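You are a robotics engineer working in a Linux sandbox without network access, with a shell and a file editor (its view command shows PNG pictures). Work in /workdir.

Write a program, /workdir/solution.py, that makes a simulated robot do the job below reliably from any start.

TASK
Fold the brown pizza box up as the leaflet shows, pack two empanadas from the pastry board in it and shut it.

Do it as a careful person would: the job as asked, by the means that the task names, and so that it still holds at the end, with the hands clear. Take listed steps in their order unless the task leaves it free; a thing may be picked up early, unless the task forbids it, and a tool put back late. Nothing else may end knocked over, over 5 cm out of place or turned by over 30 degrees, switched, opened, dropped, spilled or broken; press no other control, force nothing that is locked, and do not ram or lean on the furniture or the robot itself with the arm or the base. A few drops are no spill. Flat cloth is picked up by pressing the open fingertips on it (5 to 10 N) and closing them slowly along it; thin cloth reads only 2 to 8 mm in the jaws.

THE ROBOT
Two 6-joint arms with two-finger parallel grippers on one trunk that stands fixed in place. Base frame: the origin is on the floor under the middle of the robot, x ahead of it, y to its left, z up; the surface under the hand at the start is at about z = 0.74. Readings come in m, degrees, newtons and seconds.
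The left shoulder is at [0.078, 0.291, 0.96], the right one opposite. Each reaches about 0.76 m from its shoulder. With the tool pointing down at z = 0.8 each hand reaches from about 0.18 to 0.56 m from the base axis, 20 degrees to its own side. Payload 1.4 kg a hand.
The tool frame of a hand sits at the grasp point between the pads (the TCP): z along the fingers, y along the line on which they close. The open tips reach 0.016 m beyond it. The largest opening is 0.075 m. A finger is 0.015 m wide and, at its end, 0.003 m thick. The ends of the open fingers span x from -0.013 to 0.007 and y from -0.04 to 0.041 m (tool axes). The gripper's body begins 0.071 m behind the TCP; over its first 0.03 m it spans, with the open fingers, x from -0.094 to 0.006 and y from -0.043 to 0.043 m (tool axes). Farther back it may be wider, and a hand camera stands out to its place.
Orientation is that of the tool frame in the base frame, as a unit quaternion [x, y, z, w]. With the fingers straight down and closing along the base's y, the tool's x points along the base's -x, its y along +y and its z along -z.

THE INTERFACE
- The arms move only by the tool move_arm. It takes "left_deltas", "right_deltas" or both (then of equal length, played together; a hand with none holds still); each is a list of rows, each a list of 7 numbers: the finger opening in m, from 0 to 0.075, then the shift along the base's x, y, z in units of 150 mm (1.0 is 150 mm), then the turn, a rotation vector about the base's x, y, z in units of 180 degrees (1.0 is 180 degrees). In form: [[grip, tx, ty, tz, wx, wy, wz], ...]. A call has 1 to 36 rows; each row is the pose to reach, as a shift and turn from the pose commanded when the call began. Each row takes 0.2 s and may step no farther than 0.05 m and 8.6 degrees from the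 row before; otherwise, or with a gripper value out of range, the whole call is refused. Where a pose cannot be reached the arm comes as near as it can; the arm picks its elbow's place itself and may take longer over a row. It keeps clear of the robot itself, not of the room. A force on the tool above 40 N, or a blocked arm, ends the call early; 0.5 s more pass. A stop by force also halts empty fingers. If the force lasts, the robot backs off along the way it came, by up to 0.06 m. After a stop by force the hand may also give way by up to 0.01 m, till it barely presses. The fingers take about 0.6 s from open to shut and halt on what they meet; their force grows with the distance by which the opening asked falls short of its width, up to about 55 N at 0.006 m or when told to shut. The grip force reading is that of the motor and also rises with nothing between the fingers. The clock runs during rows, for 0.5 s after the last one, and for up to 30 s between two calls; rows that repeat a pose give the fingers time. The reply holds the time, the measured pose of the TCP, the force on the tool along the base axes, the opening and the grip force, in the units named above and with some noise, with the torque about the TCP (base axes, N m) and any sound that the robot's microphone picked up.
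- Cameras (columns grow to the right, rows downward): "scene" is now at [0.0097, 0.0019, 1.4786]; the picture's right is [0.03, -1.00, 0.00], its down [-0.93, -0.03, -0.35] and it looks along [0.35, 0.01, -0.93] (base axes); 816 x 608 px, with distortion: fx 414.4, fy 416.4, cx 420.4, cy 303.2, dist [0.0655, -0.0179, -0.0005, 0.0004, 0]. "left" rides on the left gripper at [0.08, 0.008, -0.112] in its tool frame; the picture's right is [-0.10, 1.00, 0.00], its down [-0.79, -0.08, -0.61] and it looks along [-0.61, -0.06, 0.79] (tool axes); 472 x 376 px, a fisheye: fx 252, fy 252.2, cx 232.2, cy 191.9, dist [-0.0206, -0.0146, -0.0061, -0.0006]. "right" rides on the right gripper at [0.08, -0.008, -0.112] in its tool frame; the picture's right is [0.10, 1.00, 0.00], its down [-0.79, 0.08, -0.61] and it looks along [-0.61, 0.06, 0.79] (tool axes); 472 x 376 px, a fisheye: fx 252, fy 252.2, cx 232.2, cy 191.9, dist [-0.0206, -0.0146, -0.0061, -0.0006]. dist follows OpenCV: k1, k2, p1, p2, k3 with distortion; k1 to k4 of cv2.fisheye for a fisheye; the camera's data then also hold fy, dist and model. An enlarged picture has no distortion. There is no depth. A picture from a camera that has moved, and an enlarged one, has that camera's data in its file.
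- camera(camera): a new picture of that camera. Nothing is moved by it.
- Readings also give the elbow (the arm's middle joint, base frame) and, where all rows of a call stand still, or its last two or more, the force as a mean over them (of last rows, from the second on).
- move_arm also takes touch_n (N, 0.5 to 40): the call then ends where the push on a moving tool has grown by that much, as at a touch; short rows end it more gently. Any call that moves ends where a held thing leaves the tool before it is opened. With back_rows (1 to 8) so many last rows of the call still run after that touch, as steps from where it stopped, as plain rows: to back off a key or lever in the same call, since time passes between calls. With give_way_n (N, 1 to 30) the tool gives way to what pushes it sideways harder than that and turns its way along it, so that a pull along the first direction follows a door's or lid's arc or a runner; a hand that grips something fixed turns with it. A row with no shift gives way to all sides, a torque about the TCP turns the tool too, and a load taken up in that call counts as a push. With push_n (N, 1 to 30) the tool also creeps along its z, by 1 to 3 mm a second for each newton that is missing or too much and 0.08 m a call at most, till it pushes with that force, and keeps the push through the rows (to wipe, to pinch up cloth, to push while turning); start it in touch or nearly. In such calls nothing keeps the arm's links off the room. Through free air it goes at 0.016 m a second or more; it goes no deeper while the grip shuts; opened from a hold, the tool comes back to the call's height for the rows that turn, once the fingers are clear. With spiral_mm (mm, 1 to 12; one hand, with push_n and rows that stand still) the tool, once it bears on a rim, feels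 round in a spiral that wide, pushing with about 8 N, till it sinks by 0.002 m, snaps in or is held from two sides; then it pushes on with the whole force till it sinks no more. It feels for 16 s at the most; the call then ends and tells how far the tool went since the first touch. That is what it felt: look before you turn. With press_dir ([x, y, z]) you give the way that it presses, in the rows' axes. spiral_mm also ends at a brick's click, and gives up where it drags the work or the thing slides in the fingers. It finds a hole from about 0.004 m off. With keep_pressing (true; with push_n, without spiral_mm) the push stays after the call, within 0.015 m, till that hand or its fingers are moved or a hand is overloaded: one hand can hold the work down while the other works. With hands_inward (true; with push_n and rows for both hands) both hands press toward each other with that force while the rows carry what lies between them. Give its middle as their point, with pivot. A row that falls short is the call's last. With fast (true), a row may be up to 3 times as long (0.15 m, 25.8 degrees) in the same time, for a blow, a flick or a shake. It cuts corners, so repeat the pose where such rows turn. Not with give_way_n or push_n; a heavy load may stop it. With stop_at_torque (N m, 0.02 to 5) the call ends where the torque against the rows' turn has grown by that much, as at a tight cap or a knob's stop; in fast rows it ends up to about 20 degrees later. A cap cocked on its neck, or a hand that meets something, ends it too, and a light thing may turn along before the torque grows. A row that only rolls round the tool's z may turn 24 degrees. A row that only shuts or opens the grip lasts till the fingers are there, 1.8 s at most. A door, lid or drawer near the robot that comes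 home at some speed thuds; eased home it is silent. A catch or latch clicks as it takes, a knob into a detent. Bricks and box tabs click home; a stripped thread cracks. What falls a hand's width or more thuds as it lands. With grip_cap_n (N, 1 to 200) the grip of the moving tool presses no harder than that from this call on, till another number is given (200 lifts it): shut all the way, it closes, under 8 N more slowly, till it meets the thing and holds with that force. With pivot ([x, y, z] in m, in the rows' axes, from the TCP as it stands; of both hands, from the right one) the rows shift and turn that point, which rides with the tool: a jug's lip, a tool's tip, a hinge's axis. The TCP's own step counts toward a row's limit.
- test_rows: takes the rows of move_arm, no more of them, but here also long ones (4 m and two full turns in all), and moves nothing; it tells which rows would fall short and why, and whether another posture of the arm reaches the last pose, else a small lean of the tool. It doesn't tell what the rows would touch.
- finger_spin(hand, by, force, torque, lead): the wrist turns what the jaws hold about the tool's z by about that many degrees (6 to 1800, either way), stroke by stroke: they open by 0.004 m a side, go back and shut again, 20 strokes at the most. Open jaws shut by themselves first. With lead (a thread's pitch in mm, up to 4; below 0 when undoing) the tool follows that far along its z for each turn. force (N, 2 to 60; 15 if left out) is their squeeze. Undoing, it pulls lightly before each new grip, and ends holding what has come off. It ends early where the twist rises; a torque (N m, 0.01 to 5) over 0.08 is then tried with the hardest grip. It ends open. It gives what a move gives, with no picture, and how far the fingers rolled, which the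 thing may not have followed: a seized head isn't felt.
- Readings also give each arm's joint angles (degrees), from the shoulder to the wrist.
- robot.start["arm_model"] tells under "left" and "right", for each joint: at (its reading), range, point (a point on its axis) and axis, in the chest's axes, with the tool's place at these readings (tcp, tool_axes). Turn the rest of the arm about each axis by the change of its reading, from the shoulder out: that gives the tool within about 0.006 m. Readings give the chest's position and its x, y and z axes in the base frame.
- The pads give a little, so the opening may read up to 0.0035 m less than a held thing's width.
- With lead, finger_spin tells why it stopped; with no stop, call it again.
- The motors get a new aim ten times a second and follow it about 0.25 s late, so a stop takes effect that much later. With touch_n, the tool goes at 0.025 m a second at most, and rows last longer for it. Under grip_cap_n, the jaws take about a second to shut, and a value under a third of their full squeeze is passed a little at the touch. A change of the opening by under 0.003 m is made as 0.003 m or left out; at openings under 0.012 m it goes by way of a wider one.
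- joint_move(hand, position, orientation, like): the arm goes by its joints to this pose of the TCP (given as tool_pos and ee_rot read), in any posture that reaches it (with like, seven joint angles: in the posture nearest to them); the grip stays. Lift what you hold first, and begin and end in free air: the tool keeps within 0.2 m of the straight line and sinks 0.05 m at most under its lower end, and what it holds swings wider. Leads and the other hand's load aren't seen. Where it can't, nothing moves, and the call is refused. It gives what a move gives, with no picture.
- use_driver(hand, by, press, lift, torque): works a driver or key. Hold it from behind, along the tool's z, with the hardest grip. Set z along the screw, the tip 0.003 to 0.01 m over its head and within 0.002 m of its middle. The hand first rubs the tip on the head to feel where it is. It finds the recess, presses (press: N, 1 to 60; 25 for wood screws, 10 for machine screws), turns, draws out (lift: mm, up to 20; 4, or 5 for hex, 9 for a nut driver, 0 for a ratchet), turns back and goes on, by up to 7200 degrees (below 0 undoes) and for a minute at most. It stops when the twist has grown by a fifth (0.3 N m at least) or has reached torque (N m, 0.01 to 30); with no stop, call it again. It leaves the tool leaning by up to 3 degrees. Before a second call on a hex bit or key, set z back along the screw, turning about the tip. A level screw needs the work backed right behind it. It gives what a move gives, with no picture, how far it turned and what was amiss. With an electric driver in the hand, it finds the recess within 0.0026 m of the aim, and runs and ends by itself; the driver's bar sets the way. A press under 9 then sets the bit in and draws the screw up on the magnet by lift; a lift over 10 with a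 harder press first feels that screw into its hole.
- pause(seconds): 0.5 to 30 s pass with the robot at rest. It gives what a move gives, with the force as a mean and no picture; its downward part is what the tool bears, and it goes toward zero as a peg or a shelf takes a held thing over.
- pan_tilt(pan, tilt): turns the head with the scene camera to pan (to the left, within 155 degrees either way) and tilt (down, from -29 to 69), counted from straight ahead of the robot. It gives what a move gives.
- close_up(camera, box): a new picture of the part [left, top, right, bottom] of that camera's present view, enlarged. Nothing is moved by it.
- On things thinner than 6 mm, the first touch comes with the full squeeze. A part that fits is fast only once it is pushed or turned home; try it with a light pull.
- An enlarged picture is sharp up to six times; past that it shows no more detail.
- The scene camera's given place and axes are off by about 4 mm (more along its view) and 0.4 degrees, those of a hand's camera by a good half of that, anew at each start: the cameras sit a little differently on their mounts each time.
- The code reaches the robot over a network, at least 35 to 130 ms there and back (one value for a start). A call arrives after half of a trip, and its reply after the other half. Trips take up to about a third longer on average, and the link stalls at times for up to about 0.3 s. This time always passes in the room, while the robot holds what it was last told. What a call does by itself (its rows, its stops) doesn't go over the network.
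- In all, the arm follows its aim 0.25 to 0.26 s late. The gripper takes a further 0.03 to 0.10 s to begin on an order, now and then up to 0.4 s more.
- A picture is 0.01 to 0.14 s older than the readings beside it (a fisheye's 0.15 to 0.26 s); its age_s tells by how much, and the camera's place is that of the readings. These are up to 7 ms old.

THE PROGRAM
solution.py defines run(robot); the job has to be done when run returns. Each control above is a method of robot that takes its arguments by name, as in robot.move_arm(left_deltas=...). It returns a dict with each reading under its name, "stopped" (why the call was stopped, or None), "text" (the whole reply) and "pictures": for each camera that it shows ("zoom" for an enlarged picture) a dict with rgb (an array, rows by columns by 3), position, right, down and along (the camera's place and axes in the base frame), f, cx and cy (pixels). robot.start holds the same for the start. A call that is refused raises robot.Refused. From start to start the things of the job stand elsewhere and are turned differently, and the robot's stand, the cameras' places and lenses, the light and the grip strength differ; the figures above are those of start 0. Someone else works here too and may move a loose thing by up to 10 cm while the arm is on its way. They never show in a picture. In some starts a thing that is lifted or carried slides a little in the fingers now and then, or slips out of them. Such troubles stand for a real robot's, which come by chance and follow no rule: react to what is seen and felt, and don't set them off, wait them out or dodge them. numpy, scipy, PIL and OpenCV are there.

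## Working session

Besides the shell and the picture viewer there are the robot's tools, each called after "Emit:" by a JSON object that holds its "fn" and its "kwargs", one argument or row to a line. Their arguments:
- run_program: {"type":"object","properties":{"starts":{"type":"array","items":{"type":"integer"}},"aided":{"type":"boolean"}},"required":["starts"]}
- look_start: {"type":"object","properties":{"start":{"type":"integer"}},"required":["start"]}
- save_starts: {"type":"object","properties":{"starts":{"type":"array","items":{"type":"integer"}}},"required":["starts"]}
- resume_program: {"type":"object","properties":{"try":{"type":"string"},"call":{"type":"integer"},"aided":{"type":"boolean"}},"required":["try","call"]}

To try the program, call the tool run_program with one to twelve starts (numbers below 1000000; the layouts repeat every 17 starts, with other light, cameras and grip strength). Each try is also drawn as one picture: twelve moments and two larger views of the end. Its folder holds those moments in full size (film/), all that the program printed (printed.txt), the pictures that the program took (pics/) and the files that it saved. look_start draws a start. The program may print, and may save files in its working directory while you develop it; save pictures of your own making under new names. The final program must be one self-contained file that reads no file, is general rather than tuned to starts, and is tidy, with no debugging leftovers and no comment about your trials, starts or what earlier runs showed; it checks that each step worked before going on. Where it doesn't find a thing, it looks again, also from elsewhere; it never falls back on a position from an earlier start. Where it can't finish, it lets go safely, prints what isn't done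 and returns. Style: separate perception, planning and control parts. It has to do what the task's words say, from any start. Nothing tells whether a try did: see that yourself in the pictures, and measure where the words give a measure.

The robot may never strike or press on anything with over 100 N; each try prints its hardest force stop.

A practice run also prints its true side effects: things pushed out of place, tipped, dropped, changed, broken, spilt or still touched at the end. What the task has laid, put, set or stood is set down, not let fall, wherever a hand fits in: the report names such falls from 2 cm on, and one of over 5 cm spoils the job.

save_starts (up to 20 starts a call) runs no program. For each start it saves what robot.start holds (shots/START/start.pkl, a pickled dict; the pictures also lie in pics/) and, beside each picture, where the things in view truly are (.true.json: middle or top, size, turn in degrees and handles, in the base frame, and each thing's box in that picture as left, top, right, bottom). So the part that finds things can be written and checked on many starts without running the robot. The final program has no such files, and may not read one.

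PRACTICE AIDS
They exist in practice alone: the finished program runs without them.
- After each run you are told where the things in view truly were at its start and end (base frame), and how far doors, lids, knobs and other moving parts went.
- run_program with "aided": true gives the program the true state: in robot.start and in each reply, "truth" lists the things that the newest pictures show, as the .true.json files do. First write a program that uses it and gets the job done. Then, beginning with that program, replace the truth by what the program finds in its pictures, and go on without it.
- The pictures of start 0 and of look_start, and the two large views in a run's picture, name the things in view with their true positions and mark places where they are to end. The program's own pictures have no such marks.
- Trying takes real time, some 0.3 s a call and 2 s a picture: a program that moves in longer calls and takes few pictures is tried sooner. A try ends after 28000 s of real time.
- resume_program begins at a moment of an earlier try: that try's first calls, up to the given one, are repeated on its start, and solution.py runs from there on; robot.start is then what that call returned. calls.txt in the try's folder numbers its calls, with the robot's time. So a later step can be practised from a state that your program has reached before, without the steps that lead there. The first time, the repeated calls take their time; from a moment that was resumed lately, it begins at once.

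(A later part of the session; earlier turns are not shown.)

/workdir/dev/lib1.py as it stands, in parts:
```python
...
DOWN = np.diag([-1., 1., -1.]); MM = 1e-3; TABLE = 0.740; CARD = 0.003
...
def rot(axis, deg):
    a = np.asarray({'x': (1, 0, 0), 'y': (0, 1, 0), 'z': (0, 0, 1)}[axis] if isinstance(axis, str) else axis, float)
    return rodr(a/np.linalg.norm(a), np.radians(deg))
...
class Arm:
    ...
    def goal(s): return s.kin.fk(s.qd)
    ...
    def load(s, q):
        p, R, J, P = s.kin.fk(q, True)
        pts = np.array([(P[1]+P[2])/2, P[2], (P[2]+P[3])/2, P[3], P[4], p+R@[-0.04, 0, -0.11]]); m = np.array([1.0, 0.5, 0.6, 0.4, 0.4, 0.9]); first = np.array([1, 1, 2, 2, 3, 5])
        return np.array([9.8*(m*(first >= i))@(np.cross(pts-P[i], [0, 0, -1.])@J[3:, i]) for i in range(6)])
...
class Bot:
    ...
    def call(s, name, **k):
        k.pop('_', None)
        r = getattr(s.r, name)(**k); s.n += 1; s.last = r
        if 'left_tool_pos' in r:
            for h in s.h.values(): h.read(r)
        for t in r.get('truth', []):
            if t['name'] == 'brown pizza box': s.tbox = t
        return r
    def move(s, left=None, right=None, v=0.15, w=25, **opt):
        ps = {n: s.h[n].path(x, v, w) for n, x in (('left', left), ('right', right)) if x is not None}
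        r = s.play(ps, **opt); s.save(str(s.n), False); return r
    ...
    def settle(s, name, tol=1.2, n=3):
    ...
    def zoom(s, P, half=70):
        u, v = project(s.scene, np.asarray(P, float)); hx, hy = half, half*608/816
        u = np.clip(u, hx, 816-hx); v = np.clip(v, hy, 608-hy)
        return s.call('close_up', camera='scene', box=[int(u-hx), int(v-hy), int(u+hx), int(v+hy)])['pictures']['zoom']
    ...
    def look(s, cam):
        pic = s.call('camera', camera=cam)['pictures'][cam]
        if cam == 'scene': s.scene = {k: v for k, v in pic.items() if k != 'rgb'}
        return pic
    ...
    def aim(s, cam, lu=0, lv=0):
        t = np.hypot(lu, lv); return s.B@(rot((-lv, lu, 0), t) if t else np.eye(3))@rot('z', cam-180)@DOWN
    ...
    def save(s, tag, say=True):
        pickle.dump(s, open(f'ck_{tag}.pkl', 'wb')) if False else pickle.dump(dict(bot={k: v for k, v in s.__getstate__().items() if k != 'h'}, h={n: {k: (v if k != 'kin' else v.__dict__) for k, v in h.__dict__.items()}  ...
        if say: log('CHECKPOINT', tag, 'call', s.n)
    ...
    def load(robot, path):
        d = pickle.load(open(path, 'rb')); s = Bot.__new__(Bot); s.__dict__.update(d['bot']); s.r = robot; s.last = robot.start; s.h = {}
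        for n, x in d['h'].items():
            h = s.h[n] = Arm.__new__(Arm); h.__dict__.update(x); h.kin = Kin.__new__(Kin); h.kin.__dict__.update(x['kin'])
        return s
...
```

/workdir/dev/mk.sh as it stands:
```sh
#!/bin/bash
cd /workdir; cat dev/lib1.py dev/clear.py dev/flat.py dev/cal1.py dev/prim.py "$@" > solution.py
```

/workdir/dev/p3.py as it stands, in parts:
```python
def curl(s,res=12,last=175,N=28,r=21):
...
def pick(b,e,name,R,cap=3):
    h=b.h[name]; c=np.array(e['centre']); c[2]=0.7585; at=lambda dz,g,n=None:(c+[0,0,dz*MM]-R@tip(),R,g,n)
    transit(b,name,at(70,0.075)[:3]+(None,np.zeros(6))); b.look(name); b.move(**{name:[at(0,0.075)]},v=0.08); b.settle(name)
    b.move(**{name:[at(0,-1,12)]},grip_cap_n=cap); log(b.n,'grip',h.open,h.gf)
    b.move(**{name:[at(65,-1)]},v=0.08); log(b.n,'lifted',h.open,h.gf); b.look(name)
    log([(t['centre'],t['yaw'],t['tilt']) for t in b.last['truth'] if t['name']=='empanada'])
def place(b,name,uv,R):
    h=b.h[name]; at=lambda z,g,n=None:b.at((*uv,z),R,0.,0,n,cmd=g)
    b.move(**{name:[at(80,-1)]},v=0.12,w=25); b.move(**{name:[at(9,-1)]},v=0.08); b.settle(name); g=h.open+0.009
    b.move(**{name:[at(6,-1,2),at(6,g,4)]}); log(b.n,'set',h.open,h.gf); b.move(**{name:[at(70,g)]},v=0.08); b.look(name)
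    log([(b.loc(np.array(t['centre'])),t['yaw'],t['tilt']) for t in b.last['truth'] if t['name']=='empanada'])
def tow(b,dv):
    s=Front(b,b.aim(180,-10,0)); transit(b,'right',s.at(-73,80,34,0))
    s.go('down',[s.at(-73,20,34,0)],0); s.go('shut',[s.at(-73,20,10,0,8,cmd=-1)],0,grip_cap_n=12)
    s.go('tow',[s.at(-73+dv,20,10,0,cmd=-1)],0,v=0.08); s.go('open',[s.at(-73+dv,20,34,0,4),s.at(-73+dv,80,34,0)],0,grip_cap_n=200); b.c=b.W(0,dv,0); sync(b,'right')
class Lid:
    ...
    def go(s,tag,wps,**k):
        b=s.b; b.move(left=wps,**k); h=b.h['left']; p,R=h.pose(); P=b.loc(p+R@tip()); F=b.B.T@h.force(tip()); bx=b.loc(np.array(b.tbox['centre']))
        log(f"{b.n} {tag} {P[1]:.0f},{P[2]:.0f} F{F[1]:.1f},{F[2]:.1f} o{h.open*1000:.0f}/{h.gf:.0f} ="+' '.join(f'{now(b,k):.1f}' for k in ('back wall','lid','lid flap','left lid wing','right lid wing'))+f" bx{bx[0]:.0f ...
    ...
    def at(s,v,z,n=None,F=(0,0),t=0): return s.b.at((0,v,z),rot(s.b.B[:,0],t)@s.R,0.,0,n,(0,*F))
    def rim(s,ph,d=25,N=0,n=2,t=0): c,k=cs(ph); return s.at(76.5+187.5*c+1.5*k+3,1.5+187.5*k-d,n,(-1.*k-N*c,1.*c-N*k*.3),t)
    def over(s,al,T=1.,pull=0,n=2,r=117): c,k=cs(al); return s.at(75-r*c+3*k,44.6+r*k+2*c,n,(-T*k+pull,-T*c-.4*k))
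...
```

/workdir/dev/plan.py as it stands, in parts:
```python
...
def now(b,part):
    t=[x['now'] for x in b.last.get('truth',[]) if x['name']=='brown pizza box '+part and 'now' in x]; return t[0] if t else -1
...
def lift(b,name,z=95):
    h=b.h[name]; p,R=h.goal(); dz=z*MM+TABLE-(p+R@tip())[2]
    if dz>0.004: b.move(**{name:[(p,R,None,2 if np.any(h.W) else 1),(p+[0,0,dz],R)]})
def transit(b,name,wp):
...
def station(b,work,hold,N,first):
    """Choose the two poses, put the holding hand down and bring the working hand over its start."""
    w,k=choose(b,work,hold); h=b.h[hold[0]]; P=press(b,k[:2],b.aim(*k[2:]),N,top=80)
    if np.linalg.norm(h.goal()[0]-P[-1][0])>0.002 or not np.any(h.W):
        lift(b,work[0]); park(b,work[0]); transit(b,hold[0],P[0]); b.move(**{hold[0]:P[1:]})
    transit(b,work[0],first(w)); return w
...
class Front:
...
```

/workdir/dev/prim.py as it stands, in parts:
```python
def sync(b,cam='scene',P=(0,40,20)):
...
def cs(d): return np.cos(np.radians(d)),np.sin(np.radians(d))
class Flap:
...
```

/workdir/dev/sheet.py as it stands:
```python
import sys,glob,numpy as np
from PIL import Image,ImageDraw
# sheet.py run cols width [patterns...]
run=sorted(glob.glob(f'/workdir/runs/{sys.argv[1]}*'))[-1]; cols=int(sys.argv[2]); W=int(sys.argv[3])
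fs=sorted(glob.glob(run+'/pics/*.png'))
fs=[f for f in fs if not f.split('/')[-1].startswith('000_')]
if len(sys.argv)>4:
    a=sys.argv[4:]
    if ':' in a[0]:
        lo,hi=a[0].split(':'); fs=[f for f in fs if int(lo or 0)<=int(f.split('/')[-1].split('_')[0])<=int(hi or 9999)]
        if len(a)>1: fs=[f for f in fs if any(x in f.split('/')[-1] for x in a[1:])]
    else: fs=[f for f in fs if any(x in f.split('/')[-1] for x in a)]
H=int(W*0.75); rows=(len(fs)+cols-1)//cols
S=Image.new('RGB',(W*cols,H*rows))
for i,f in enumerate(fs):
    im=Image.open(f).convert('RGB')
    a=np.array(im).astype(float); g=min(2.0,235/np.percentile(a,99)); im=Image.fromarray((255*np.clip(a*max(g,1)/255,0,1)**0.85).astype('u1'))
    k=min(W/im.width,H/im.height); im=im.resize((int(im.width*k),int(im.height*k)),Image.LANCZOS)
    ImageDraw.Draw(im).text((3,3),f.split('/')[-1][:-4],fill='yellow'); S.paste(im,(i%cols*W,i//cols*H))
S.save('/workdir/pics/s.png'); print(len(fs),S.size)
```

```bash
cd /workdir
ls runs/059_start16 | head -30; for r in 058 059; do sed -n '/^def run/,$p' runs/${r}_start16/solution.py 2>/dev/null; done; cat runs/058*/log.txt | tail -42; cat runs/059*/log.txt
```

```text
calls.txt
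ck_408.pkl
ck_411.pkl
ck_413.pkl
ck_414.pkl
ck_415.pkl
ck_416.pkl
ck_417.pkl
ck_418.pkl
ck_421.pkl
ck_422.pkl
ck_423.pkl
ck_425.pkl
ck_426.pkl
ck_427.pkl
ck_428.pkl
ck_429.pkl
ck_430.pkl
ck_431.pkl
ck_432.pkl
ck_ajar.pkl
ck_ready.pkl
film
film.png
fr.txt
k.txt
log.txt
pics
printed.txt
solution.py
def run(robot):
    b=Bot.load(robot,'/workdir/runs/057_start16/ck_wings.pkl')
    for c,n,L,cam,nm in (((-77.3,200),(-1,0),34.7,90,'left lid wing'),((77.3,200),(1,0),34.7,90,'right lid wing'),((0,262.5),(0,1),33.8,180,'lid flap')):
        for i in range(4):
            sync(b,P=(0,200,0)); res=now(b,nm); f=Flap(b,'left',c,n,L,b.aim(cam,0,0)); f.part=nm
            if res>88: break
            if res<9: f.first(tmax=26)
            else: f.curl(res,178 if 'flap' in nm else 172)
    park(b,'left'); sync(b,P=(0,0,0)); b.save('wings'); tow(b,-65)
    b.look('scene'); b.zoom([0.37,-0.16,0.76],60)
    es=sorted([t for t in b.last['truth'] if t['name']=='empanada'],key=lambda t:-t['centre'][1])
    for e,u in zip(es,(32,-32)):
        pick(b,e,'right',rot('z',e['yaw']%180)@rot('y',-24)@DOWN); place(b,'right',(u,3),b.aim(270,0,-24))
    b.save('packed')
def run(robot):
    b=Bot.load(robot,'/workdir/runs/058_start16/ck_packed.pkl'); park(b,'right')
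    f=Flap(b,'left',(77.3,200),(1,0),34.7,b.aim(90,0,0)); f.part='right lid wing'; f.curl(34,172); sync(b,P=(0,100,0)); b.save('ready')
    lid(b)
318 rel A-21,9.5 B53,21.3 o75/0 =18 bx-3
320 sync [393. 126. 740.] -10.0 LBE=87.0 LLW=92.5 LF=86.5 RBE=86.7 RLW=18.4 RS=89.0 |[0 0 2]-10,0
327 down A-33,1.6 B41,0.4 o74/0 =1 bx2
328 shut A-27,0.5 B22,0.9 o50/1 =2 bx2
329  58 t25 g46 A-26,-2.2 B13,13.5 o41/0 =8 bx2
330 off A-24,73.9 B51,72.3 o75/0 =8 bx2
331 sync [396. 129. 740.] -11.0 LBE=87.0 LLW=92.5 LS=89.5 LF=86.5 RBE=86.7 RLW=8.4 RS=89.0 |[0 0 2]-11,0
334 sync [396. 129. 740.] -11.0 LBE=87.0 LLW=92.5 LS=89.5 LF=86.5 RBE=86.7 RLW=8.4 RS=89.0 |[0 0 2]-11,0
337 down A-35,-3.3 B39,-7.2 o74/0 =8 bx0
338 shut A-32,0.1 B34,-1.0 o66/10 =12 bx1
339  50 t23 g61 A-27,-1.7 B9,13.3 o38/0 =40 bx-6
340 rel A-35,8.8 B39,17.6 o75/0 =22 bx-8
342 sync [387. 125. 740.] -9.0 LBE=86.9 LLW=92.4 LF=86.5 RBE=86.7 RLW=22.3 RS=89.0 |[0 0 2]-9,0
346 down A-35,0.0 B40,-1.8 o75/0 =22 bx0
347 shut A-36,0.7 B28,1.2 o64/7 =29 bx0
348  77 t25 g52 A-36,-2.0 B8,17.8 o49/0 =72 bx0
349 off A-38,74.7 B37,73.4 o75/0 =34 bx0
350 sync [387. 124. 740.] -9.0 LBE=86.9 LLW=92.4 LS=89.5 LF=86.5 RBE=86.7 RLW=34.0 RS=89.0 |[0 0 2]-9,0
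357 down A-40,0.7 B34,-0.8 o74/0 =86 bx0
358 roll A-44,1.4 B15,23.5 o64/0 =86 bx0
359  178 t2 g21 A-41,1.4 B-19,3.0 o22/0 =172 bx1
360 ease A-24,22.4 B10,25.5 o34/0 =94 bx-12
361 off A-25,76.4 B9,79.3 o34/0 =94 bx-12
362 sync [385. 112. 740.] -8.0 LBE=86.9 LLW=92.4 LF=94.2 RBE=86.7 RLW=34.0 RS=89.0 |[0 0 2]-8,0
365 sync [385. 112. 740.] -8.0 LBE=86.9 LLW=92.4 LS=89.5 LF=94.2 RBE=86.7 RLW=34.0 |[0 0 2]-8,0
CHECKPOINT wings call 365
367 down -72,21 F-0.1,-0.0 o34/0 =89.3 87.7 91.3 90 89 90 -1
368 shut -72,20 F-0.3,0.4 o10/9 =89.4 87.8 92.0 90 89 90 -1
369 tow -135,21 F-0.1,-0.5 o10/9 =89.4 87.9 92.2 90 89 90 -1
370 open -139,79 F-0.1,0.4 o34/0 =89.3 87.2 91.9 90 89 90 -1
371 sync [372.  53. 740.] -7.0 FW=89.3 IW=91.9 LBE=86.9 LFE=89.5 LLW=92.4 LS=89.5 LF=94.1 RBE=86.7 RS=89.0 WT=87.2 |[0 0 2]-7,0
379 grip 0.044 3.9
380 lifted 0.044 3.5
[([0.411, -0.135, 0.831], 129.0, 1), ([0.333, -0.188, 0.769], 117.0, 0)]
387 set 0.0528 0.0
[(array([28. ,  1.5, 18. ]), 81.0, 0), (array([  -8.3, -244. ,   29. ]), 117.0, 0)]
397 grip 0.0448 2.6
398 lifted 0.0448 2.9
[([0.4, 0.051, 0.758], 81.0, 0), ([0.335, -0.187, 0.828], 117.0, 0)]
405 set 0.054 0.1
[(array([28.2,  0.6, 18. ]), 80.0, 0), (array([-32. ,  -2.1,  18. ]), 81.0, 0)]
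CHECKPOINT packed call 407
413 down A-38,0.3 B37,-1.8 o75/0 =34 bx0
414 shut A-38,0.3 B22,-0.1 o60/5 =47 bx0
415  96 t24 g42 A-41,-1.3 B-6,12.0 o37/0 =108 bx0
416  172 t13 g13 A-41,-4.3 B-28,-1.8 o13/0 =172 bx0
417 ease A-30,21.3 B3,23.6 o34/0 =91 bx-6
418 off A-30,75.7 B4,78.0 o34/0 =91 bx-6
419 sync [366.  52. 740.] -4.0 LBE=86.8 LLW=92.4 LS=89.5 LF=94.0 RBE=86.7 RLW=90.7 RS=89.0 |[0 0 1]-4,0
CHECKPOINT ready call 419
421 down -71,33 F-0.1,0.1 o24/0 =89.3 87.2 91.9 90 89 90 90
422 shut -72,31 F-0.3,1.0 o10/9 =89.4 87.2 92.0 90 89 90 90
425 down 261,17 F-0.1,-0.7 o40/0 =-1.0 0.0 94.0 92.4 90.6 bx1,4,0
426 shut 267,16 F-1.1,-0.3 o3/13 =-1.0 -0.1 90.9 92.4 90.6 bx1,3,0
427 lift 217,127 F-0.9,0.2 o3/13 =-1.0 14.1 87.5 92.4 90.6 bx1,3,0
428 back 253,73 F-0.6,-1.5 o2/13 =-1.0 4.4 89.3 92.4 90.6 bx1,3,0
429 open 276,29 F0.0,-0.9 o0/39 =-1.0 -1.5 89.4 92.4 90.6 bx1,4,0
CHECKPOINT ajar call 429
430 rim32 235,79 F-0.3,-1.3 o0/39 =-1.0 -0.2 95.1 92.4 90.6 bx1,4,0
431 rim62 164,144 F-0.2,-0.1 o0/40 =-1.0 -0.2 94.2 92.4 90.6 bx1,4,0
432 rim90 76,164 F-0.1,0.2 o0/40 =7.0 -0.2 -1.0 -1.0 -1.0 bx1,4,0
STOP None ['left hand out of reach, approached as far as the arm can: row 4 (row 4: the arm would meet the other arm; short by 0.011 m and 0.0 degrees)']
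```

```bash
cd /workdir; cat > dev/e46.py <<'E'
def wing_at(b,su,R,ph,g,n=None,T=0,cmd=None,l=146,up=22):
    c,k=cs(ph); return b.at((77.3*su,76.5+l*c-up*k,1.5+l*k+up*c-8),R,g*MM,0,n,(0,T*c-(.7*k if T else 0),T*k+(.7*c if T else 0)),cmd)
def raise_lid(b):
    W=[(c0+(su>0)*.5,(su,c),[wing_at(b,su,b.aim(c),p,10) for p in (0,50,98)]) for su in (-1,1) for c0,c in ((0,90),(1,270))]
    H=('right',[(abs(lv+30)/20+abs(c-180)/100,(0,-15,c,lu,lv),[b.at((0,-15,3),b.aim(c,lu,lv),F=(0,0,-15))]) for c in (180,) for lu in (0,-15) for lv in (-25,-35,-42)])
    su,c=station(b,('left',W),H,15,lambda w:b.at((77.3*w[0],222,80),b.aim(w[1]),0.028)); R=b.aim(c); s=Lid(b,R)
    s.go('down',[wing_at(b,su,R,0,28)]); s.go('shut',[wing_at(b,su,R,0,6,8,cmd=-1)],grip_cap_n=10)
    for A in ((6,14,24,34),(46,58,70),(80,90,98)): s.go(f'up{A[-1]}',[wing_at(b,su,R,p,6,2,1.5,-1) for p in A]); b.zoom(b.W(0,100,60),90)
    s.go('back',[wing_at(b,su,R,p,6,2,T,-1) for p,T in ((88,1),(76,.5),(64,0),(54,0))])
    s.go('open',[wing_at(b,su,R,54,24,4)],grip_cap_n=200); p=b.h['left'].goal()[0]; s.go('off',[(p+[0,0,0.03],R),(p+b.B@[0,-0.0,0.06],R),(p+b.B@[-0.06,0.04,0.06],R)])
    lift(b,'right'); sync(b,P=(0,100,60))
def run(robot):
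    b=Bot.load(robot,'/workdir/runs/058_start16/ck_wings.pkl')
    f=Flap(b,'left',(77.3,200),(1,0),34.7,b.aim(90,0,0)); f.part='right lid wing'; f.curl(34,172); sync(b,P=(0,100,0)); b.save('wings')
    raise_lid(b); b.save('raised'); tow(b,-65)
    b.look('scene'); b.zoom([0.37,-0.16,0.76],60)
    es=sorted([t for t in b.last['truth'] if t['name']=='empanada'],key=lambda t:-t['centre'][1])
    for e,u in zip(es,(32,-32)):
        pick(b,e,'right',rot('z',e['yaw']%180)@rot('y',-24)@DOWN); place(b,'right',(u,3),b.aim(270,0,-24))
    sync(b,P=(0,60,60)); b.save('packed'); shut(b)
def shut(b):
    s=Lid(b,b.aim(180)); f=Front(b,b.aim(180,-10,0))
    transit(b,'right',f.at(-110,85,0,0,t=45)); f.go('stop',[f.at(-100,38,0,0,t=45),f.at(-81,36,0,0,t=45)],0)
    transit(b,'left',s.at(200,215)); s.go('behind',[s.at(255,180),s.at(245,90)])
    for A in ((38,50,62),(72,82,90)): s.go(f'rim{A[-1]}',[s.rim(p) for p in A])
    b.zoom(b.W(0,60,60),90); s.go('al72',[s.over(a) for a in (82,72)]); b.zoom(b.W(0,60,60),90); b.save('over')
    for A,pull in (((62,52),0),((42,34,26),.5),((20,15),1.5),((11,),1.5),((7,),1),((2,),0)):
        s.go(f'al{A[-1]}',[s.over(a,pull=pull,n=3) for a in A])
        if A[-1]==52: b.move(right=[f.at(-110,50,0,0,t=45),f.at(-190,70,0,0,t=35)]); b.look('right')
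        if A[-1]==15: b.look('right')
    b.look('right'); b.save('down')
    for N in (4,8,14): s.go(f'press{N}',[s.over(0,N,n=4)])
    b.look('right'); s.go('off',[s.over(0,0,n=2),s.over(6,0,n=3),s.over(14,0,n=3),s.over(30,0,n=3)]); b.look('right'); b.save('shut')
E
bash dev/mk.sh dev/plan.py dev/p2.py dev/p3.py dev/e46.py; python3 dev/dry.py 16; grep choose /tmp/dry/log.txt
```

```text
dry ok 86 calls 145 s
choose 41 ((-1, 90), (0, -15, 180, 0, -25)) 2
```

Emit:
{"fn": "resume_program", "kwargs": {
  "try": "runs/058_start16",
  "call": 365,
  "aided": true
}}

```text
start 16: the program ran to its end; ended at 936 s after 99 calls; force stops 0; side effects: empanada box lid is still touched; picture: runs/062_start16/film.png
truly, at the start (base frame, m): brown pizza box middle [0.387, 0.152, 0.741], turned -6.0 degrees; empanada middle [0.333, -0.188, 0.769], turned 117.0 degrees; brown pizza box inside top [0.387, 0.153, 0.743], turned -6.0 degrees; empanada middle [0.41, -0.136, 0.769], turned 129.0 degrees; pastry board middle [0.372, -0.162, 0.747], turned 124.0 degrees; brown pizza box left side middle [0.285, 0.163, 0.741], turned to 0.0 degrees (shut 90.0, open 0.0); brown pizza box left front ear middle [0.274, 0.063, 0.741], turned to -0.0 degrees (shut 90.0, open 0.0); brown pizza box front wall middle [0.377, 0.054, 0.741], turned to -0.0 degrees (shut 90.0, open 0.0); brown pizza box wall top middle [0.374, 0.029, 0.741], turned to -0.0 degrees (shut 90.0, open 0.0); brown pizza box inner wall middle [0.372, 0.005, 0.741], turned to 0.0 degrees (shut 90.0, open 0.0); brown pizza box left back ear middle [0.295, 0.26, 0.741], turned to 0.0 degrees (shut 90.0, open 0.0); brown pizza box back wall middle [0.398, 0.249, 0.741], turned to -0.0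 degrees (shut 90.0, open 0.0); brown pizza box right side middle [0.49, 0.141, 0.741], turned to 0.0 degrees (shut 90.0, open 0.0); brown pizza box right front ear middle [0.479, 0.041, 0.741], turned to -0.0 degrees (shut 90.0, open 0.0); brown pizza box right back ear middle [0.5, 0.238, 0.741], turned to 0.0 degrees (shut 90.0, open 0.0); brown pizza box left lid wing middle [0.315, 0.354, 0.741], turned to 0.0 degrees (shut 90.0, open 0.0)
truly, at the end (base frame, m): brown pizza box middle [0.369, 0.047, 0.741], turned -1.0 degrees; empanada middle [0.396, 0.042, 0.758], turned 83.0 degrees; brown pizza box inside top [0.369, 0.049, 0.743], turned -1.0 degrees; empanada middle [0.334, 0.043, 0.758], turned 86.0 degrees; brown pizza box lid flap middle [0.368, -0.005, 0.841], turned to 85.0 degrees (shut 90.0, open 0.0); brown pizza box lid middle [0.37, 0.067, 0.82], turned to 67.0 degrees (shut 90.0, open 0.0); pastry board middle [0.372, -0.162, 0.747], turned 124.0 degrees; brown pizza box right lid wing middle [0.447, 0.055, 0.807], turned to 89.1 degrees (shut 90.0, open 0.0); brown pizza box wall top middle [0.368, -0.026, 0.785], turned to 87.5 degrees (shut 90.0, open 0.0); brown pizza box left lid wing middle [0.293, 0.058, 0.807], turned to 90.6 degrees (shut 90.0, open 0.0); brown pizza box inner wall middle [0.368, -0.022, 0.764], turned to 91.5 degrees (shut 90.0, open 0.0); brown pizza box front wall middle [0.368, -0.03, 0.763], turned to 89.3 degrees (shut 90.0, open 0.0); brown pizza box right front ear middle [0.422, -0.027, 0.763], turned to 89.5 degrees (shut 90.0, open 0.0); brown pizza box right side middle [0.451, 0.046, 0.763], turned to 89.0 degrees (shut 90.0, open 0.0); brown pizza box left front ear middle [0.313, -0.025, 0.763], turned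 to 89.5 degrees (shut 90.0, open 0.0); brown pizza box left side middle [0.288, 0.049, 0.763], turned to 89.5 degrees (shut 90.0, open 0.0)
truly, parts that move: brown pizza box left side turns from 90 (shut) to 0 (open) degrees: 0 at the start, 0 to 89.5 on the way, 89.5 at the end; brown pizza box left front ear turns from 90 (shut) to 0 (open) degrees: -0 at the start, -0 to 89.6 on the way, 89.5 at the end; brown pizza box front wall turns from 90 (shut) to 0 (open) degrees: -0 at the start, -0 to 89.5 on the way, 89.3 at the end; brown pizza box wall top turns from 90 (shut) to 0 (open) degrees: -0 at the start, -0 to 87.9 on the way, 87.5 at the end; brown pizza box inner wall turns from 90 (shut) to 0 (open) degrees: 0 at the start, 0 to 92.8 on the way, 91.5 at the end; brown pizza box left back ear turns from 90 (shut) to 0 (open) degrees: 0 at the start, 0 to 87.7 on the way, 87.5 at the end; brown pizza box back wall turns from 90 (shut) to 0 (open) degrees: -0 at the start, -0.1 to 90.6 on the way, 90.6 at the end; brown pizza box right side turns from 90 (shut) to 0 (open) degrees: 0 at the start, 0 to 89 on the way, 89 at the end
```

```bash
cd /workdir; cat runs/062*/log.txt | cut -c1-170; python3 dev/sheet.py 062 3 480 zoom right
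```

```text
371 down A-40,-0.0 B34,-2.6 o74/0 =34 bx0
372 shut A-41,0.5 B25,-0.1 o66/3 =43 bx1
373  96 t21 g46 A-45,-1.6 B-5,12.6 o43/0 =101 bx1
374  172 t9 g18 A-43,-4.6 B-25,-2.0 o18/0 =170 bx1
375 ease A-30,23.3 B4,25.6 o34/0 =90 bx-8
376 off A-30,76.5 B4,78.8 o34/0 =90 bx-8
377 sync [376. 109. 740.] -3.0 LBE=86.9 LLW=92.4 LF=94.1 RBE=86.7 RLW=89.6 RS=89.0 |[0 0 2]-3,0
CHECKPOINT wings call 377
choose 39 ((-1, 90), (0, -15, 180, 0, -25)) 2
383 down 225,20 F0.8,-4.3 o28/0 =-1.0 -0.0 94.1 92.4 -1.0 bx0,0,0
384 shut 225,18 F0.2,-2.6 o3/14 =-1.0 -0.0 94.1 89.8 -1.0 bx1,0,0
385 up34 188,90 F-1.2,5.2 o3/11 =-1.0 4.1 94.1 89.9 -1.0 bx1,0,0
387 up70 113,135 F-2.8,5.6 o3/10 =69.7 -2.7 94.1 89.2 -1.0 bx1,0,0
389 up98 62,139 F-6.2,0.5 o3/11 =88.0 -7.2 91.5 87.5 -1.0 bx-3,-4,0
391 back 144,124 F0.4,-0.3 o3/11 =49.3 3.9 91.7 90.7 -1.0 bx-1,-1,0
392 open 144,124 F0.4,-0.1 o24/0 =-1.0 -0.0 91.7 90.6 -1.0 bx-1,-1,0
393 off 186,186 F-0.0,-1.9 o24/0 =33.3 -1.0 91.7 90.6 -1.0 bx-1,-1,0
395 sync [375. 108. 740.] -2.0 BW=33.3 FW=89.3 IW=91.3 LBE=87.7 LFE=89.5 LLW=90.6 LS=89.5 LF=91.7 RBE=87.5 RFE=89.5 RS=89.0 WT=87.7 |[0 0 1]-2,0
CHECKPOINT raised call 395
397 down -73,21 F-0.0,-0.1 o34/0 =89.3 87.7 91.3 90 89 90 90
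398 shut -73,17 F-0.2,1.5 o9/23 =89.5 87.9 92.8 90 89 90 90
399 tow -138,20 F-0.0,0.2 o9/23 =89.4 87.9 92.8 90 89 90 90
400 open -139,79 F-0.3,0.5 o34/0 =89.3 86.8 92.3 90 89 90 90
401 sync [370.  46. 740.] -2.0 FW=89.3 IW=92.3 LBE=87.5 LFE=89.5 LLW=90.6 LS=89.5 LF=91.7 RBE=87.3 RFE=89.5 RS=89.0 WT=86.8 |[0 0 1]-2,0
411 grip 0.0448 3.2
412 lifted 0.0448 2.7
[([0.411, -0.136, 0.829], 129.0, 0), ([0.333, -0.188, 0.769], 117.0, 0)]
417 set 0.0536 0.0
[(array([26.2, -4.1, 18. ]), 83.0, 0), (array([ -28.8, -235.1,   29. ]), 117.0, 0)]
427 grip 0.0428 5.1
428 lifted 0.0428 4.6
[([0.396, 0.041, 0.758], 83.0, 0), ([0.33, -0.188, 0.829], 117.0, 1)]
435 set 0.052 0.6
[(array([26.2, -4.1, 18. ]), 83.0, 0), (array([-35.8,  -5.3,  18. ]), 86.0, 0)]
438 sync [370.  46. 740.] -2.0 BW=31.6 FW=89.3 IW=92.3 LBE=87.5 LFE=89.5 LLW=90.6 LS=89.5 LF=91.7 RBE=87.3 RFE=89.5 RS=89.0 WT=86.8 |[0 0 1]-2,0
CHECKPOINT packed call 438
441 stop -82,37 F0.3,-0.9 o0/0 =89.3 86.8 92.3 90 89 90 90
443 behind 247,93 F-0.5,-1.9 o0/42 =-1.0 -0.5 91.7 90.6 89.3 bx-0,2,0
444 rim62 181,153 F-3.7,-5.4 o0/42 =-1.0 3.2 91.7 90.6 89.3 bx-1,1,0
445 rim90 84,167 F-2.0,-1.2 o0/43 =-1.0 7.7 91.7 90.6 89.3 bx-1,1,0
447 al72 47,157 F-2.0,-0.8 o0/42 =-1.0 15.7 91.7 90.6 89.3 bx-1,1,0
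CHECKPOINT over call 448
449 al52 10,138 F-1.6,-0.7 o0/42 =-1.0 37.0 91.7 90.6 89.3 bx-1,1,0
452 al26 -23,97 F-1.1,-1.1 o0/42 =-1.0 63.3 91.7 90.6 89.3 bx-1,1,0
453 al15 -27,75 F-0.2,-0.6 o0/42 =-1.0 74.9 91.6 90.6 89.3 bx-1,1,0
455 al11 -27,75 F-0.6,-3.4 o0/43 =-1.0 74.9 91.6 90.6 89.3 bx-1,1,0
456 al7 -28,74 F-1.5,-6.3 o0/42 =-1.0 75.0 91.6 90.6 89.3 bx-1,1,0
457 al2 -29,74 F-2.9,-9.9 o0/43 =-1.0 75.0 91.6 90.6 89.3 bx-1,1,0
CHECKPOINT down call 458
459 press4 -28,73 F-3.1,-14.3 o0/42 =-1.0 75.0 91.5 90.6 89.3 bx-1,1,0
460 press8 -28,72 F-2.9,-18.1 o0/42 =-1.0 75.2 91.3 90.6 89.3 bx-1,1,0
461 press14 -25,71 F-3.0,-23.7 o0/42 =-1.0 80.5 84.8 90.6 89.2 bx-1,1,0
463 off -16,104 F-1.4,0.1 o0/42 =-1.0 67.0 85.0 90.6 89.1 bx-1,1,0
CHECKPOINT shut call 464
22 (1440, 2880)
```

View /workdir/pics/s.png

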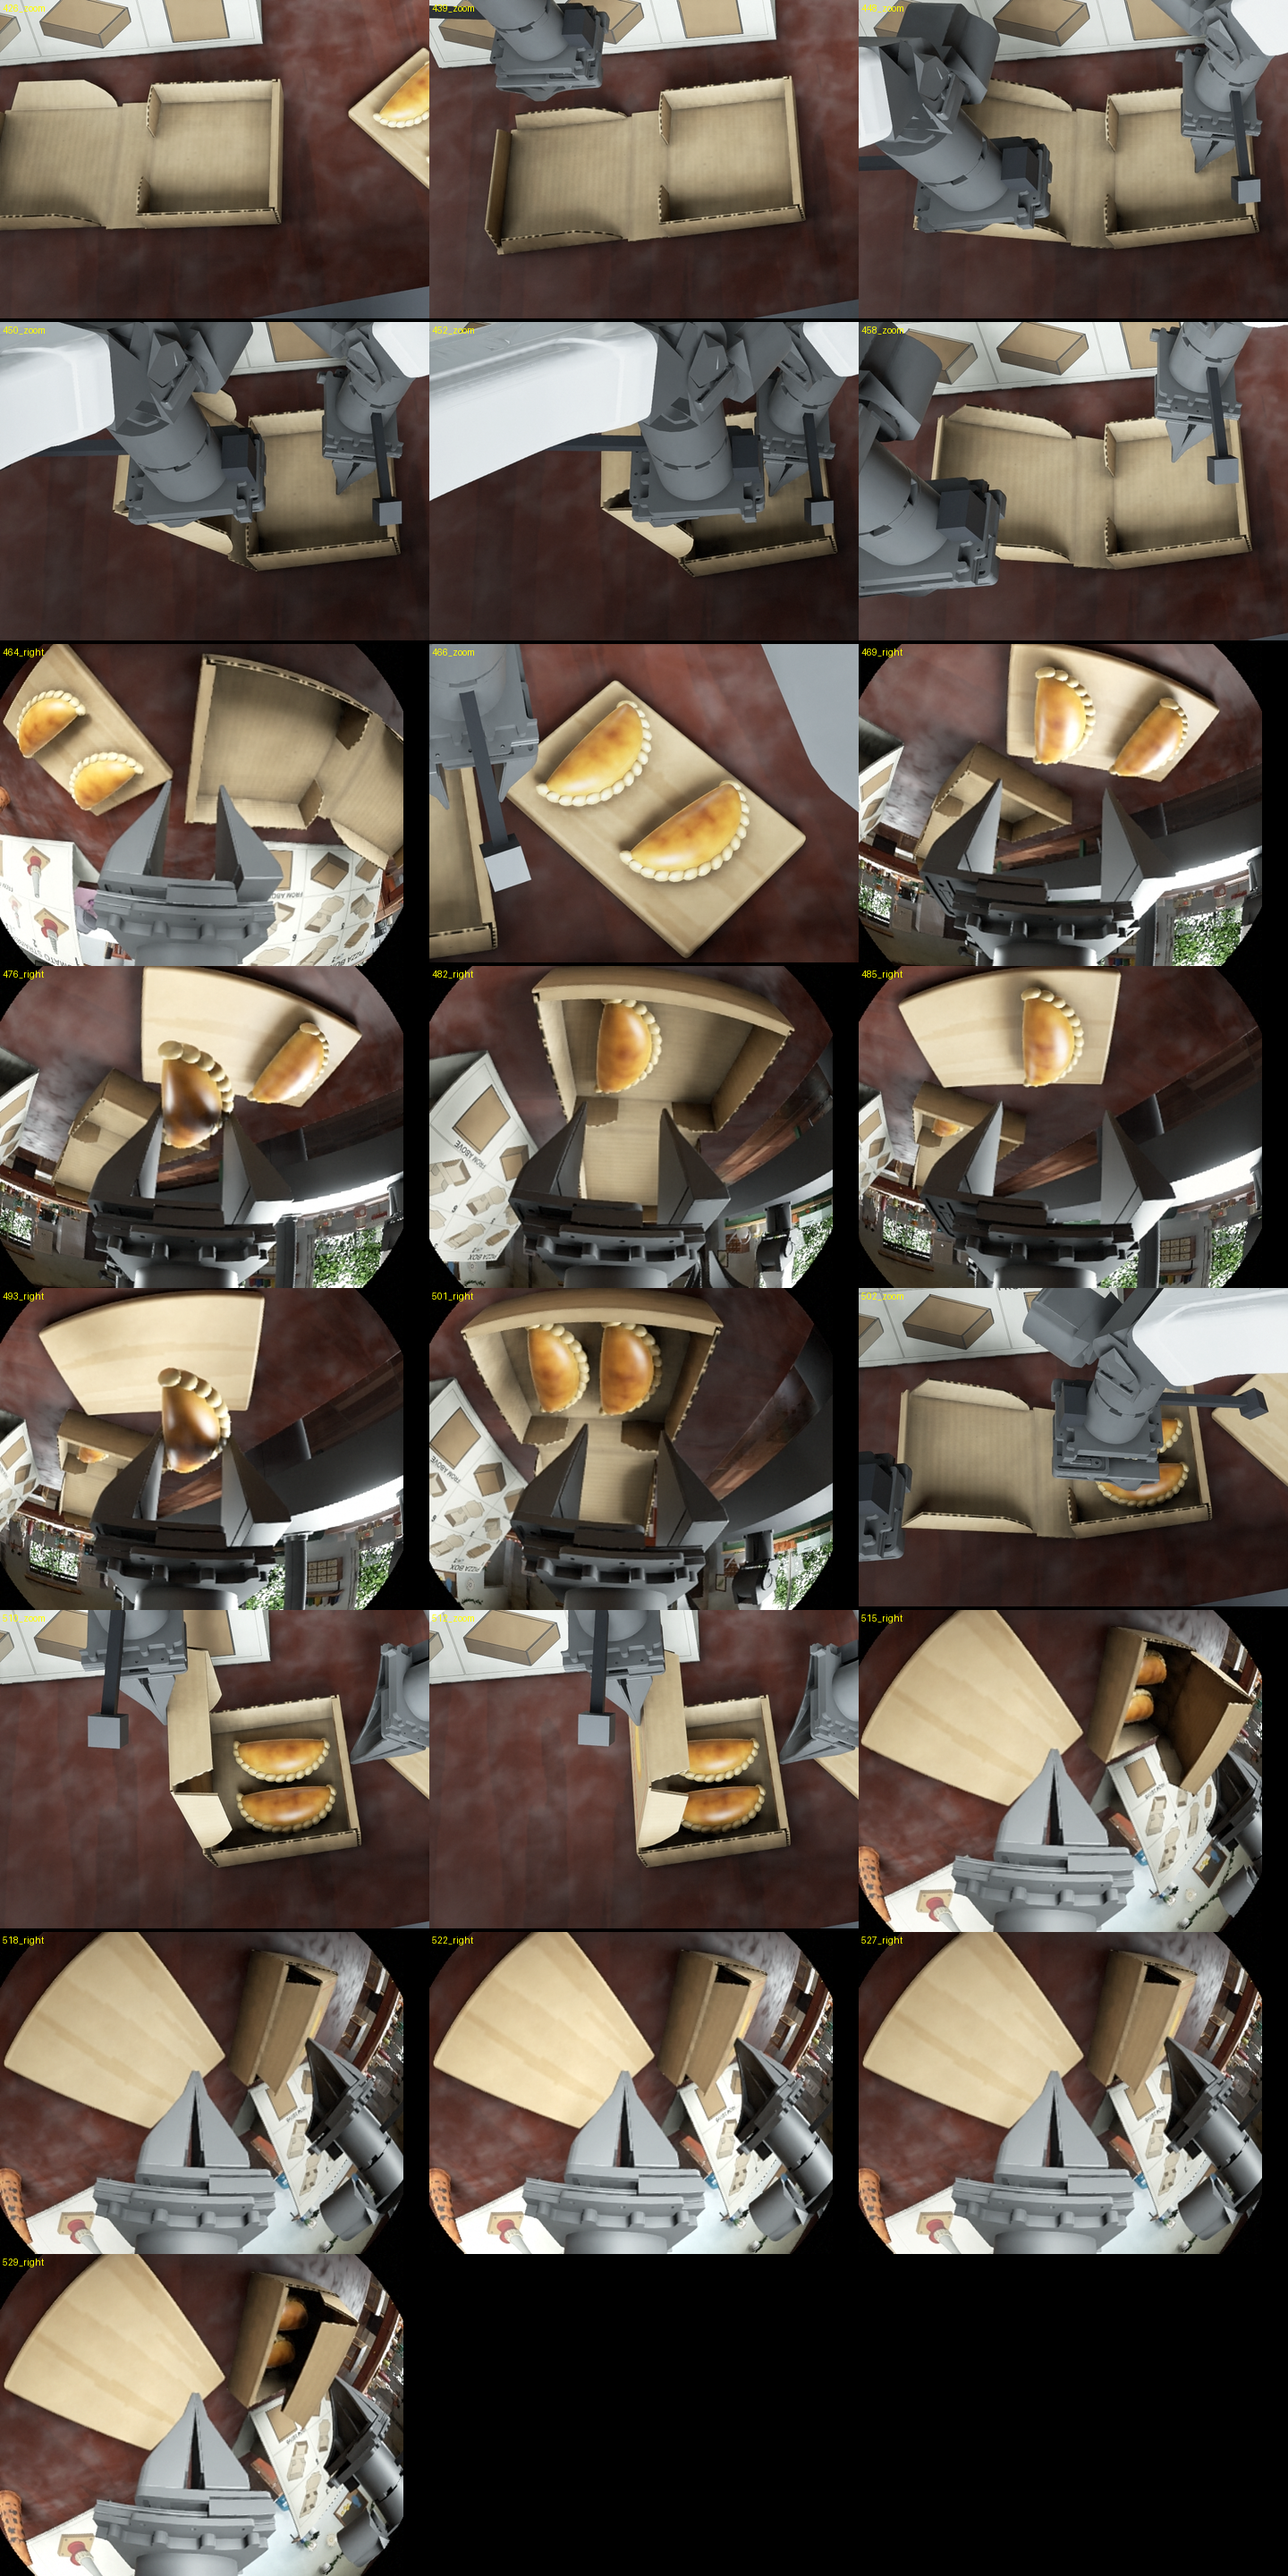

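```bash
cd /workdir; cat > dev/e47.py <<'E'
def run(robot):
    b=Bot.load(robot,'/workdir/runs/062_start16/ck_453.pkl'); s=Lid(b,b.aim(180)); f=Front(b,b.aim(180,-10,0))
    s.go('land',[s.over(13,1.5,n=3)])
    f.go('near',[f.at(-110,60,0,0,t=45),f.at(-85,55,0,0,t=45)],0); b.settle('right',n=1)
    for v,F in ((-72,1),(-68,2),(-66,3)):
        f.go('nudge',[f.at(v,55,0,0,4,(F,0),t=45)],0); s.go('lid',[s.over(11,1.5,pull=-F*.3,n=3)])
        if now(b,'lid')>78: break
    b.look('right'); s.go('al8',[s.over(7,2,n=3)])
    f.go('away',[f.at(-100,60,0,0,t=45),f.at(-150,80,0,0,t=35)],0); b.save('in')
    s.go('al2',[s.over(2,2,n=3)]); b.look('right')
    for N in (3,6,10,16):
        s.go(f'press{N}',[s.over(0,N,n=4)])
        if 'click' in b.last['text']: break
    b.look('right'); s.go('off',[s.over(0,0,n=2),s.over(6,0,n=3),s.over(14,0,n=3),s.over(30,0,n=3)]); b.look('right'); b.call('pause',seconds=10); sync(b,P=(0,0,40)); b.save('shut')
E
bash dev/mk.sh dev/plan.py dev/p2.py dev/p3.py dev/e47.py; python3 dev/dry.py 16
```

```text
call 458 clear 20 row 3/4
call 459 clear 20 row 0/3
call 460 clear 18 row 3/4
call 461 clear 18 row 0/3
call 463 clear 14 row 2/3
dry ok 22 calls 23 s
```

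Emit:
{"fn": "resume_program", "kwargs": {
  "try": "runs/062_start16",
  "call": 453,
  "aided": true
}}

```text
start 16: the program ran to its end; ended at 961 s after 23 calls; force stops 0; side effects: empanada box lid is still touched; picture: runs/063_start16/film.png
truly, at the start (base frame, m): brown pizza box middle [0.387, 0.152, 0.741], turned -6.0 degrees; empanada middle [0.333, -0.188, 0.769], turned 117.0 degrees; brown pizza box inside top [0.387, 0.153, 0.743], turned -6.0 degrees; empanada middle [0.41, -0.136, 0.769], turned 129.0 degrees; pastry board middle [0.372, -0.162, 0.747], turned 124.0 degrees; brown pizza box left side middle [0.285, 0.163, 0.741], turned to 0.0 degrees (shut 90.0, open 0.0); brown pizza box left front ear middle [0.274, 0.063, 0.741], turned to -0.0 degrees (shut 90.0, open 0.0); brown pizza box front wall middle [0.377, 0.054, 0.741], turned to -0.0 degrees (shut 90.0, open 0.0); brown pizza box wall top middle [0.374, 0.029, 0.741], turned to -0.0 degrees (shut 90.0, open 0.0); brown pizza box inner wall middle [0.372, 0.005, 0.741], turned to 0.0 degrees (shut 90.0, open 0.0); brown pizza box left back ear middle [0.295, 0.26, 0.741], turned to 0.0 degrees (shut 90.0, open 0.0); brown pizza box back wall middle [0.398, 0.249, 0.741], turned to -0.0 degrees (shut 90.0, open 0.0); brown pizza box right side middle [0.49, 0.141, 0.741], turned to 0.0 degrees (shut 90.0, open 0.0); brown pizza box right front ear middle [0.479, 0.041, 0.741], turned to -0.0 degrees (shut 90.0, open 0.0); brown pizza box right back ear middle [0.5, 0.238, 0.741], turned to 0.0 degrees (shut 90.0, open 0.0); brown pizza box left lid wing middle [0.315, 0.354, 0.741], turned to 0.0 degrees (shut 90.0, open 0.0)
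truly, at the end (base frame, m): brown pizza box middle [0.369, 0.048, 0.741], turned -1.0 degrees; empanada middle [0.396, 0.042, 0.758], turned 83.0 degrees; brown pizza box inside top [0.369, 0.049, 0.743], turned -1.0 degrees; empanada middle [0.334, 0.044, 0.758], turned 86.0 degrees; brown pizza box lid flap middle [0.368, -0.002, 0.839], turned to 94.0 degrees (shut 90.0, open 0.0); brown pizza box lid middle [0.369, 0.067, 0.819], turned to 67.8 degrees (shut 90.0, open 0.0); brown pizza box right lid wing middle [0.446, 0.055, 0.807], turned to 89.3 degrees (shut 90.0, open 0.0); brown pizza box wall top middle [0.367, -0.026, 0.785], turned to 86.7 degrees (shut 90.0, open 0.0); pastry board middle [0.372, -0.162, 0.747], turned 124.0 degrees; brown pizza box left lid wing middle [0.292, 0.059, 0.807], turned to 90.6 degrees (shut 90.0, open 0.0); brown pizza box front wall middle [0.367, -0.029, 0.763], turned to 89.3 degrees (shut 90.0, open 0.0); brown pizza box inner wall middle [0.367, -0.022, 0.764], turned to 92.3 degrees (shut 90.0, open 0.0); brown pizza box left front ear middle [0.313, -0.024, 0.763], turned to 89.5 degrees (shut 90.0, open 0.0); brown pizza box right side middle [0.451, 0.046, 0.763], turned to 89.4 degrees (shut 90.0, open 0.0); brown pizza box left side middle [0.287, 0.05, 0.763], turned to 89.5 degrees (shut 90.0, open 0.0); brown pizza box back wall middle [0.371, 0.127, 0.763], turned to 82.9 degrees (shut 90.0, open 0.0)
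truly, parts that move: brown pizza box left side turns from 90 (shut) to 0 (open) degrees: 0 at the start, 0 to 89.5 on the way, 89.5 at the end; brown pizza box left front ear turns from 90 (shut) to 0 (open) degrees: -0 at the start, -0 to 89.5 on the way, 89.5 at the end; brown pizza box front wall turns from 90 (shut) to 0 (open) degrees: -0 at the start, -0 to 89.5 on the way, 89.3 at the end; brown pizza box wall top turns from 90 (shut) to 0 (open) degrees: -0 at the start, -0 to 87.9 on the way, 86.7 at the end; brown pizza box inner wall turns from 90 (shut) to 0 (open) degrees: 0 at the start, 0 to 92.8 on the way, 92.3 at the end; brown pizza box left back ear turns from 90 (shut) to 0 (open) degrees: 0 at the start, 0 to 90 on the way, 89.4 at the end; brown pizza box back wall turns from 90 (shut) to 0 (open) degrees: -0 at the start, -0 to 90.6 on the way, 82.9 at the end; brown pizza box right side turns from 90 (shut) to 0 (open) degrees: 0 at the start, 0 to 89.4 on the way, 89.4 at the end
```

```bash
cd /workdir; cat runs/063*/log.txt | cut -c1-170; python3 dev/sheet.py 063 3 400 520:600 zoom right
```

```text
454 land -28,75 F-1.9,-2.5 o0/42 =90.6 74.9 91.6 90.6 89.3 bx-1,1,0
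455 near -84,57 F-0.6,-0.5 o0/0 =89.3 86.8 92.3 90 89 -1 -1
457 nudge -71,57 F1.0,-0.3 o0/0 =89.3 86.8 92.3 90 89 -1 -1
458 lid -28,75 F-2.4,-3.9 o0/42 =90.6 74.9 91.7 90.6 89.3 bx-1,1,0
459 nudge -71,56 F3.5,-1.6 o0/0 =89.3 86.8 92.3 90 89 -1 -1
460 lid -28,75 F-2.7,-3.9 o0/42 =90.6 74.9 91.9 90.6 89.3 bx-1,1,0
461 nudge -66,56 F3.1,-0.2 o0/0 =89.3 86.7 92.3 90 89 -1 -1
462 lid -29,68 F-2.7,-1.3 o0/42 =88.8 81.2 108.7 90.6 89.3 bx-1,2,0
464 al8 -30,63 F-2.0,-3.2 o0/42 =88.5 83.2 108.7 90.6 89.3 bx-1,2,0
465 away -150,80 F-0.5,0.1 o0/0 =89.3 86.7 92.3 90 89 -1 -1
CHECKPOINT in call 465
466 al2 -36,48 F-1.3,-1.2 o0/42 =90.6 89.6 94.0 90.6 89.3 bx-1,2,0
468 press3 -36,43 F-1.2,-1.8 o0/43 =90.6 91.9 94.0 90.6 89.3 bx-1,2,0
469 press6 -35,42 F-1.1,-4.6 o0/42 =90.6 92.1 94.0 90.6 89.3 bx-1,2,0
470 press10 -35,41 F-1.0,-8.3 o0/42 =90.6 92.1 94.0 90.6 89.3 bx-1,2,0
471 press16 -35,41 F-0.7,-13.9 o0/43 =90.6 92.2 94.0 90.6 89.3 bx-1,2,0
473 off -18,105 F-1.5,-0.3 o0/43 =82.9 67.8 94.0 90.6 89.3 bx-1,2,0
476 sync [369.  48. 740.] -1.0 BW=82.9 FW=89.3 IW=92.3 LFE=89.5 LLW=90.6 LS=89.5 lid=67.8 LF=94.0 RLW=89.3 RS=89.4 WT=86.7 |[0 0 1]-1,0
CHECKPOINT shut call 476
5 (1200, 600)
```

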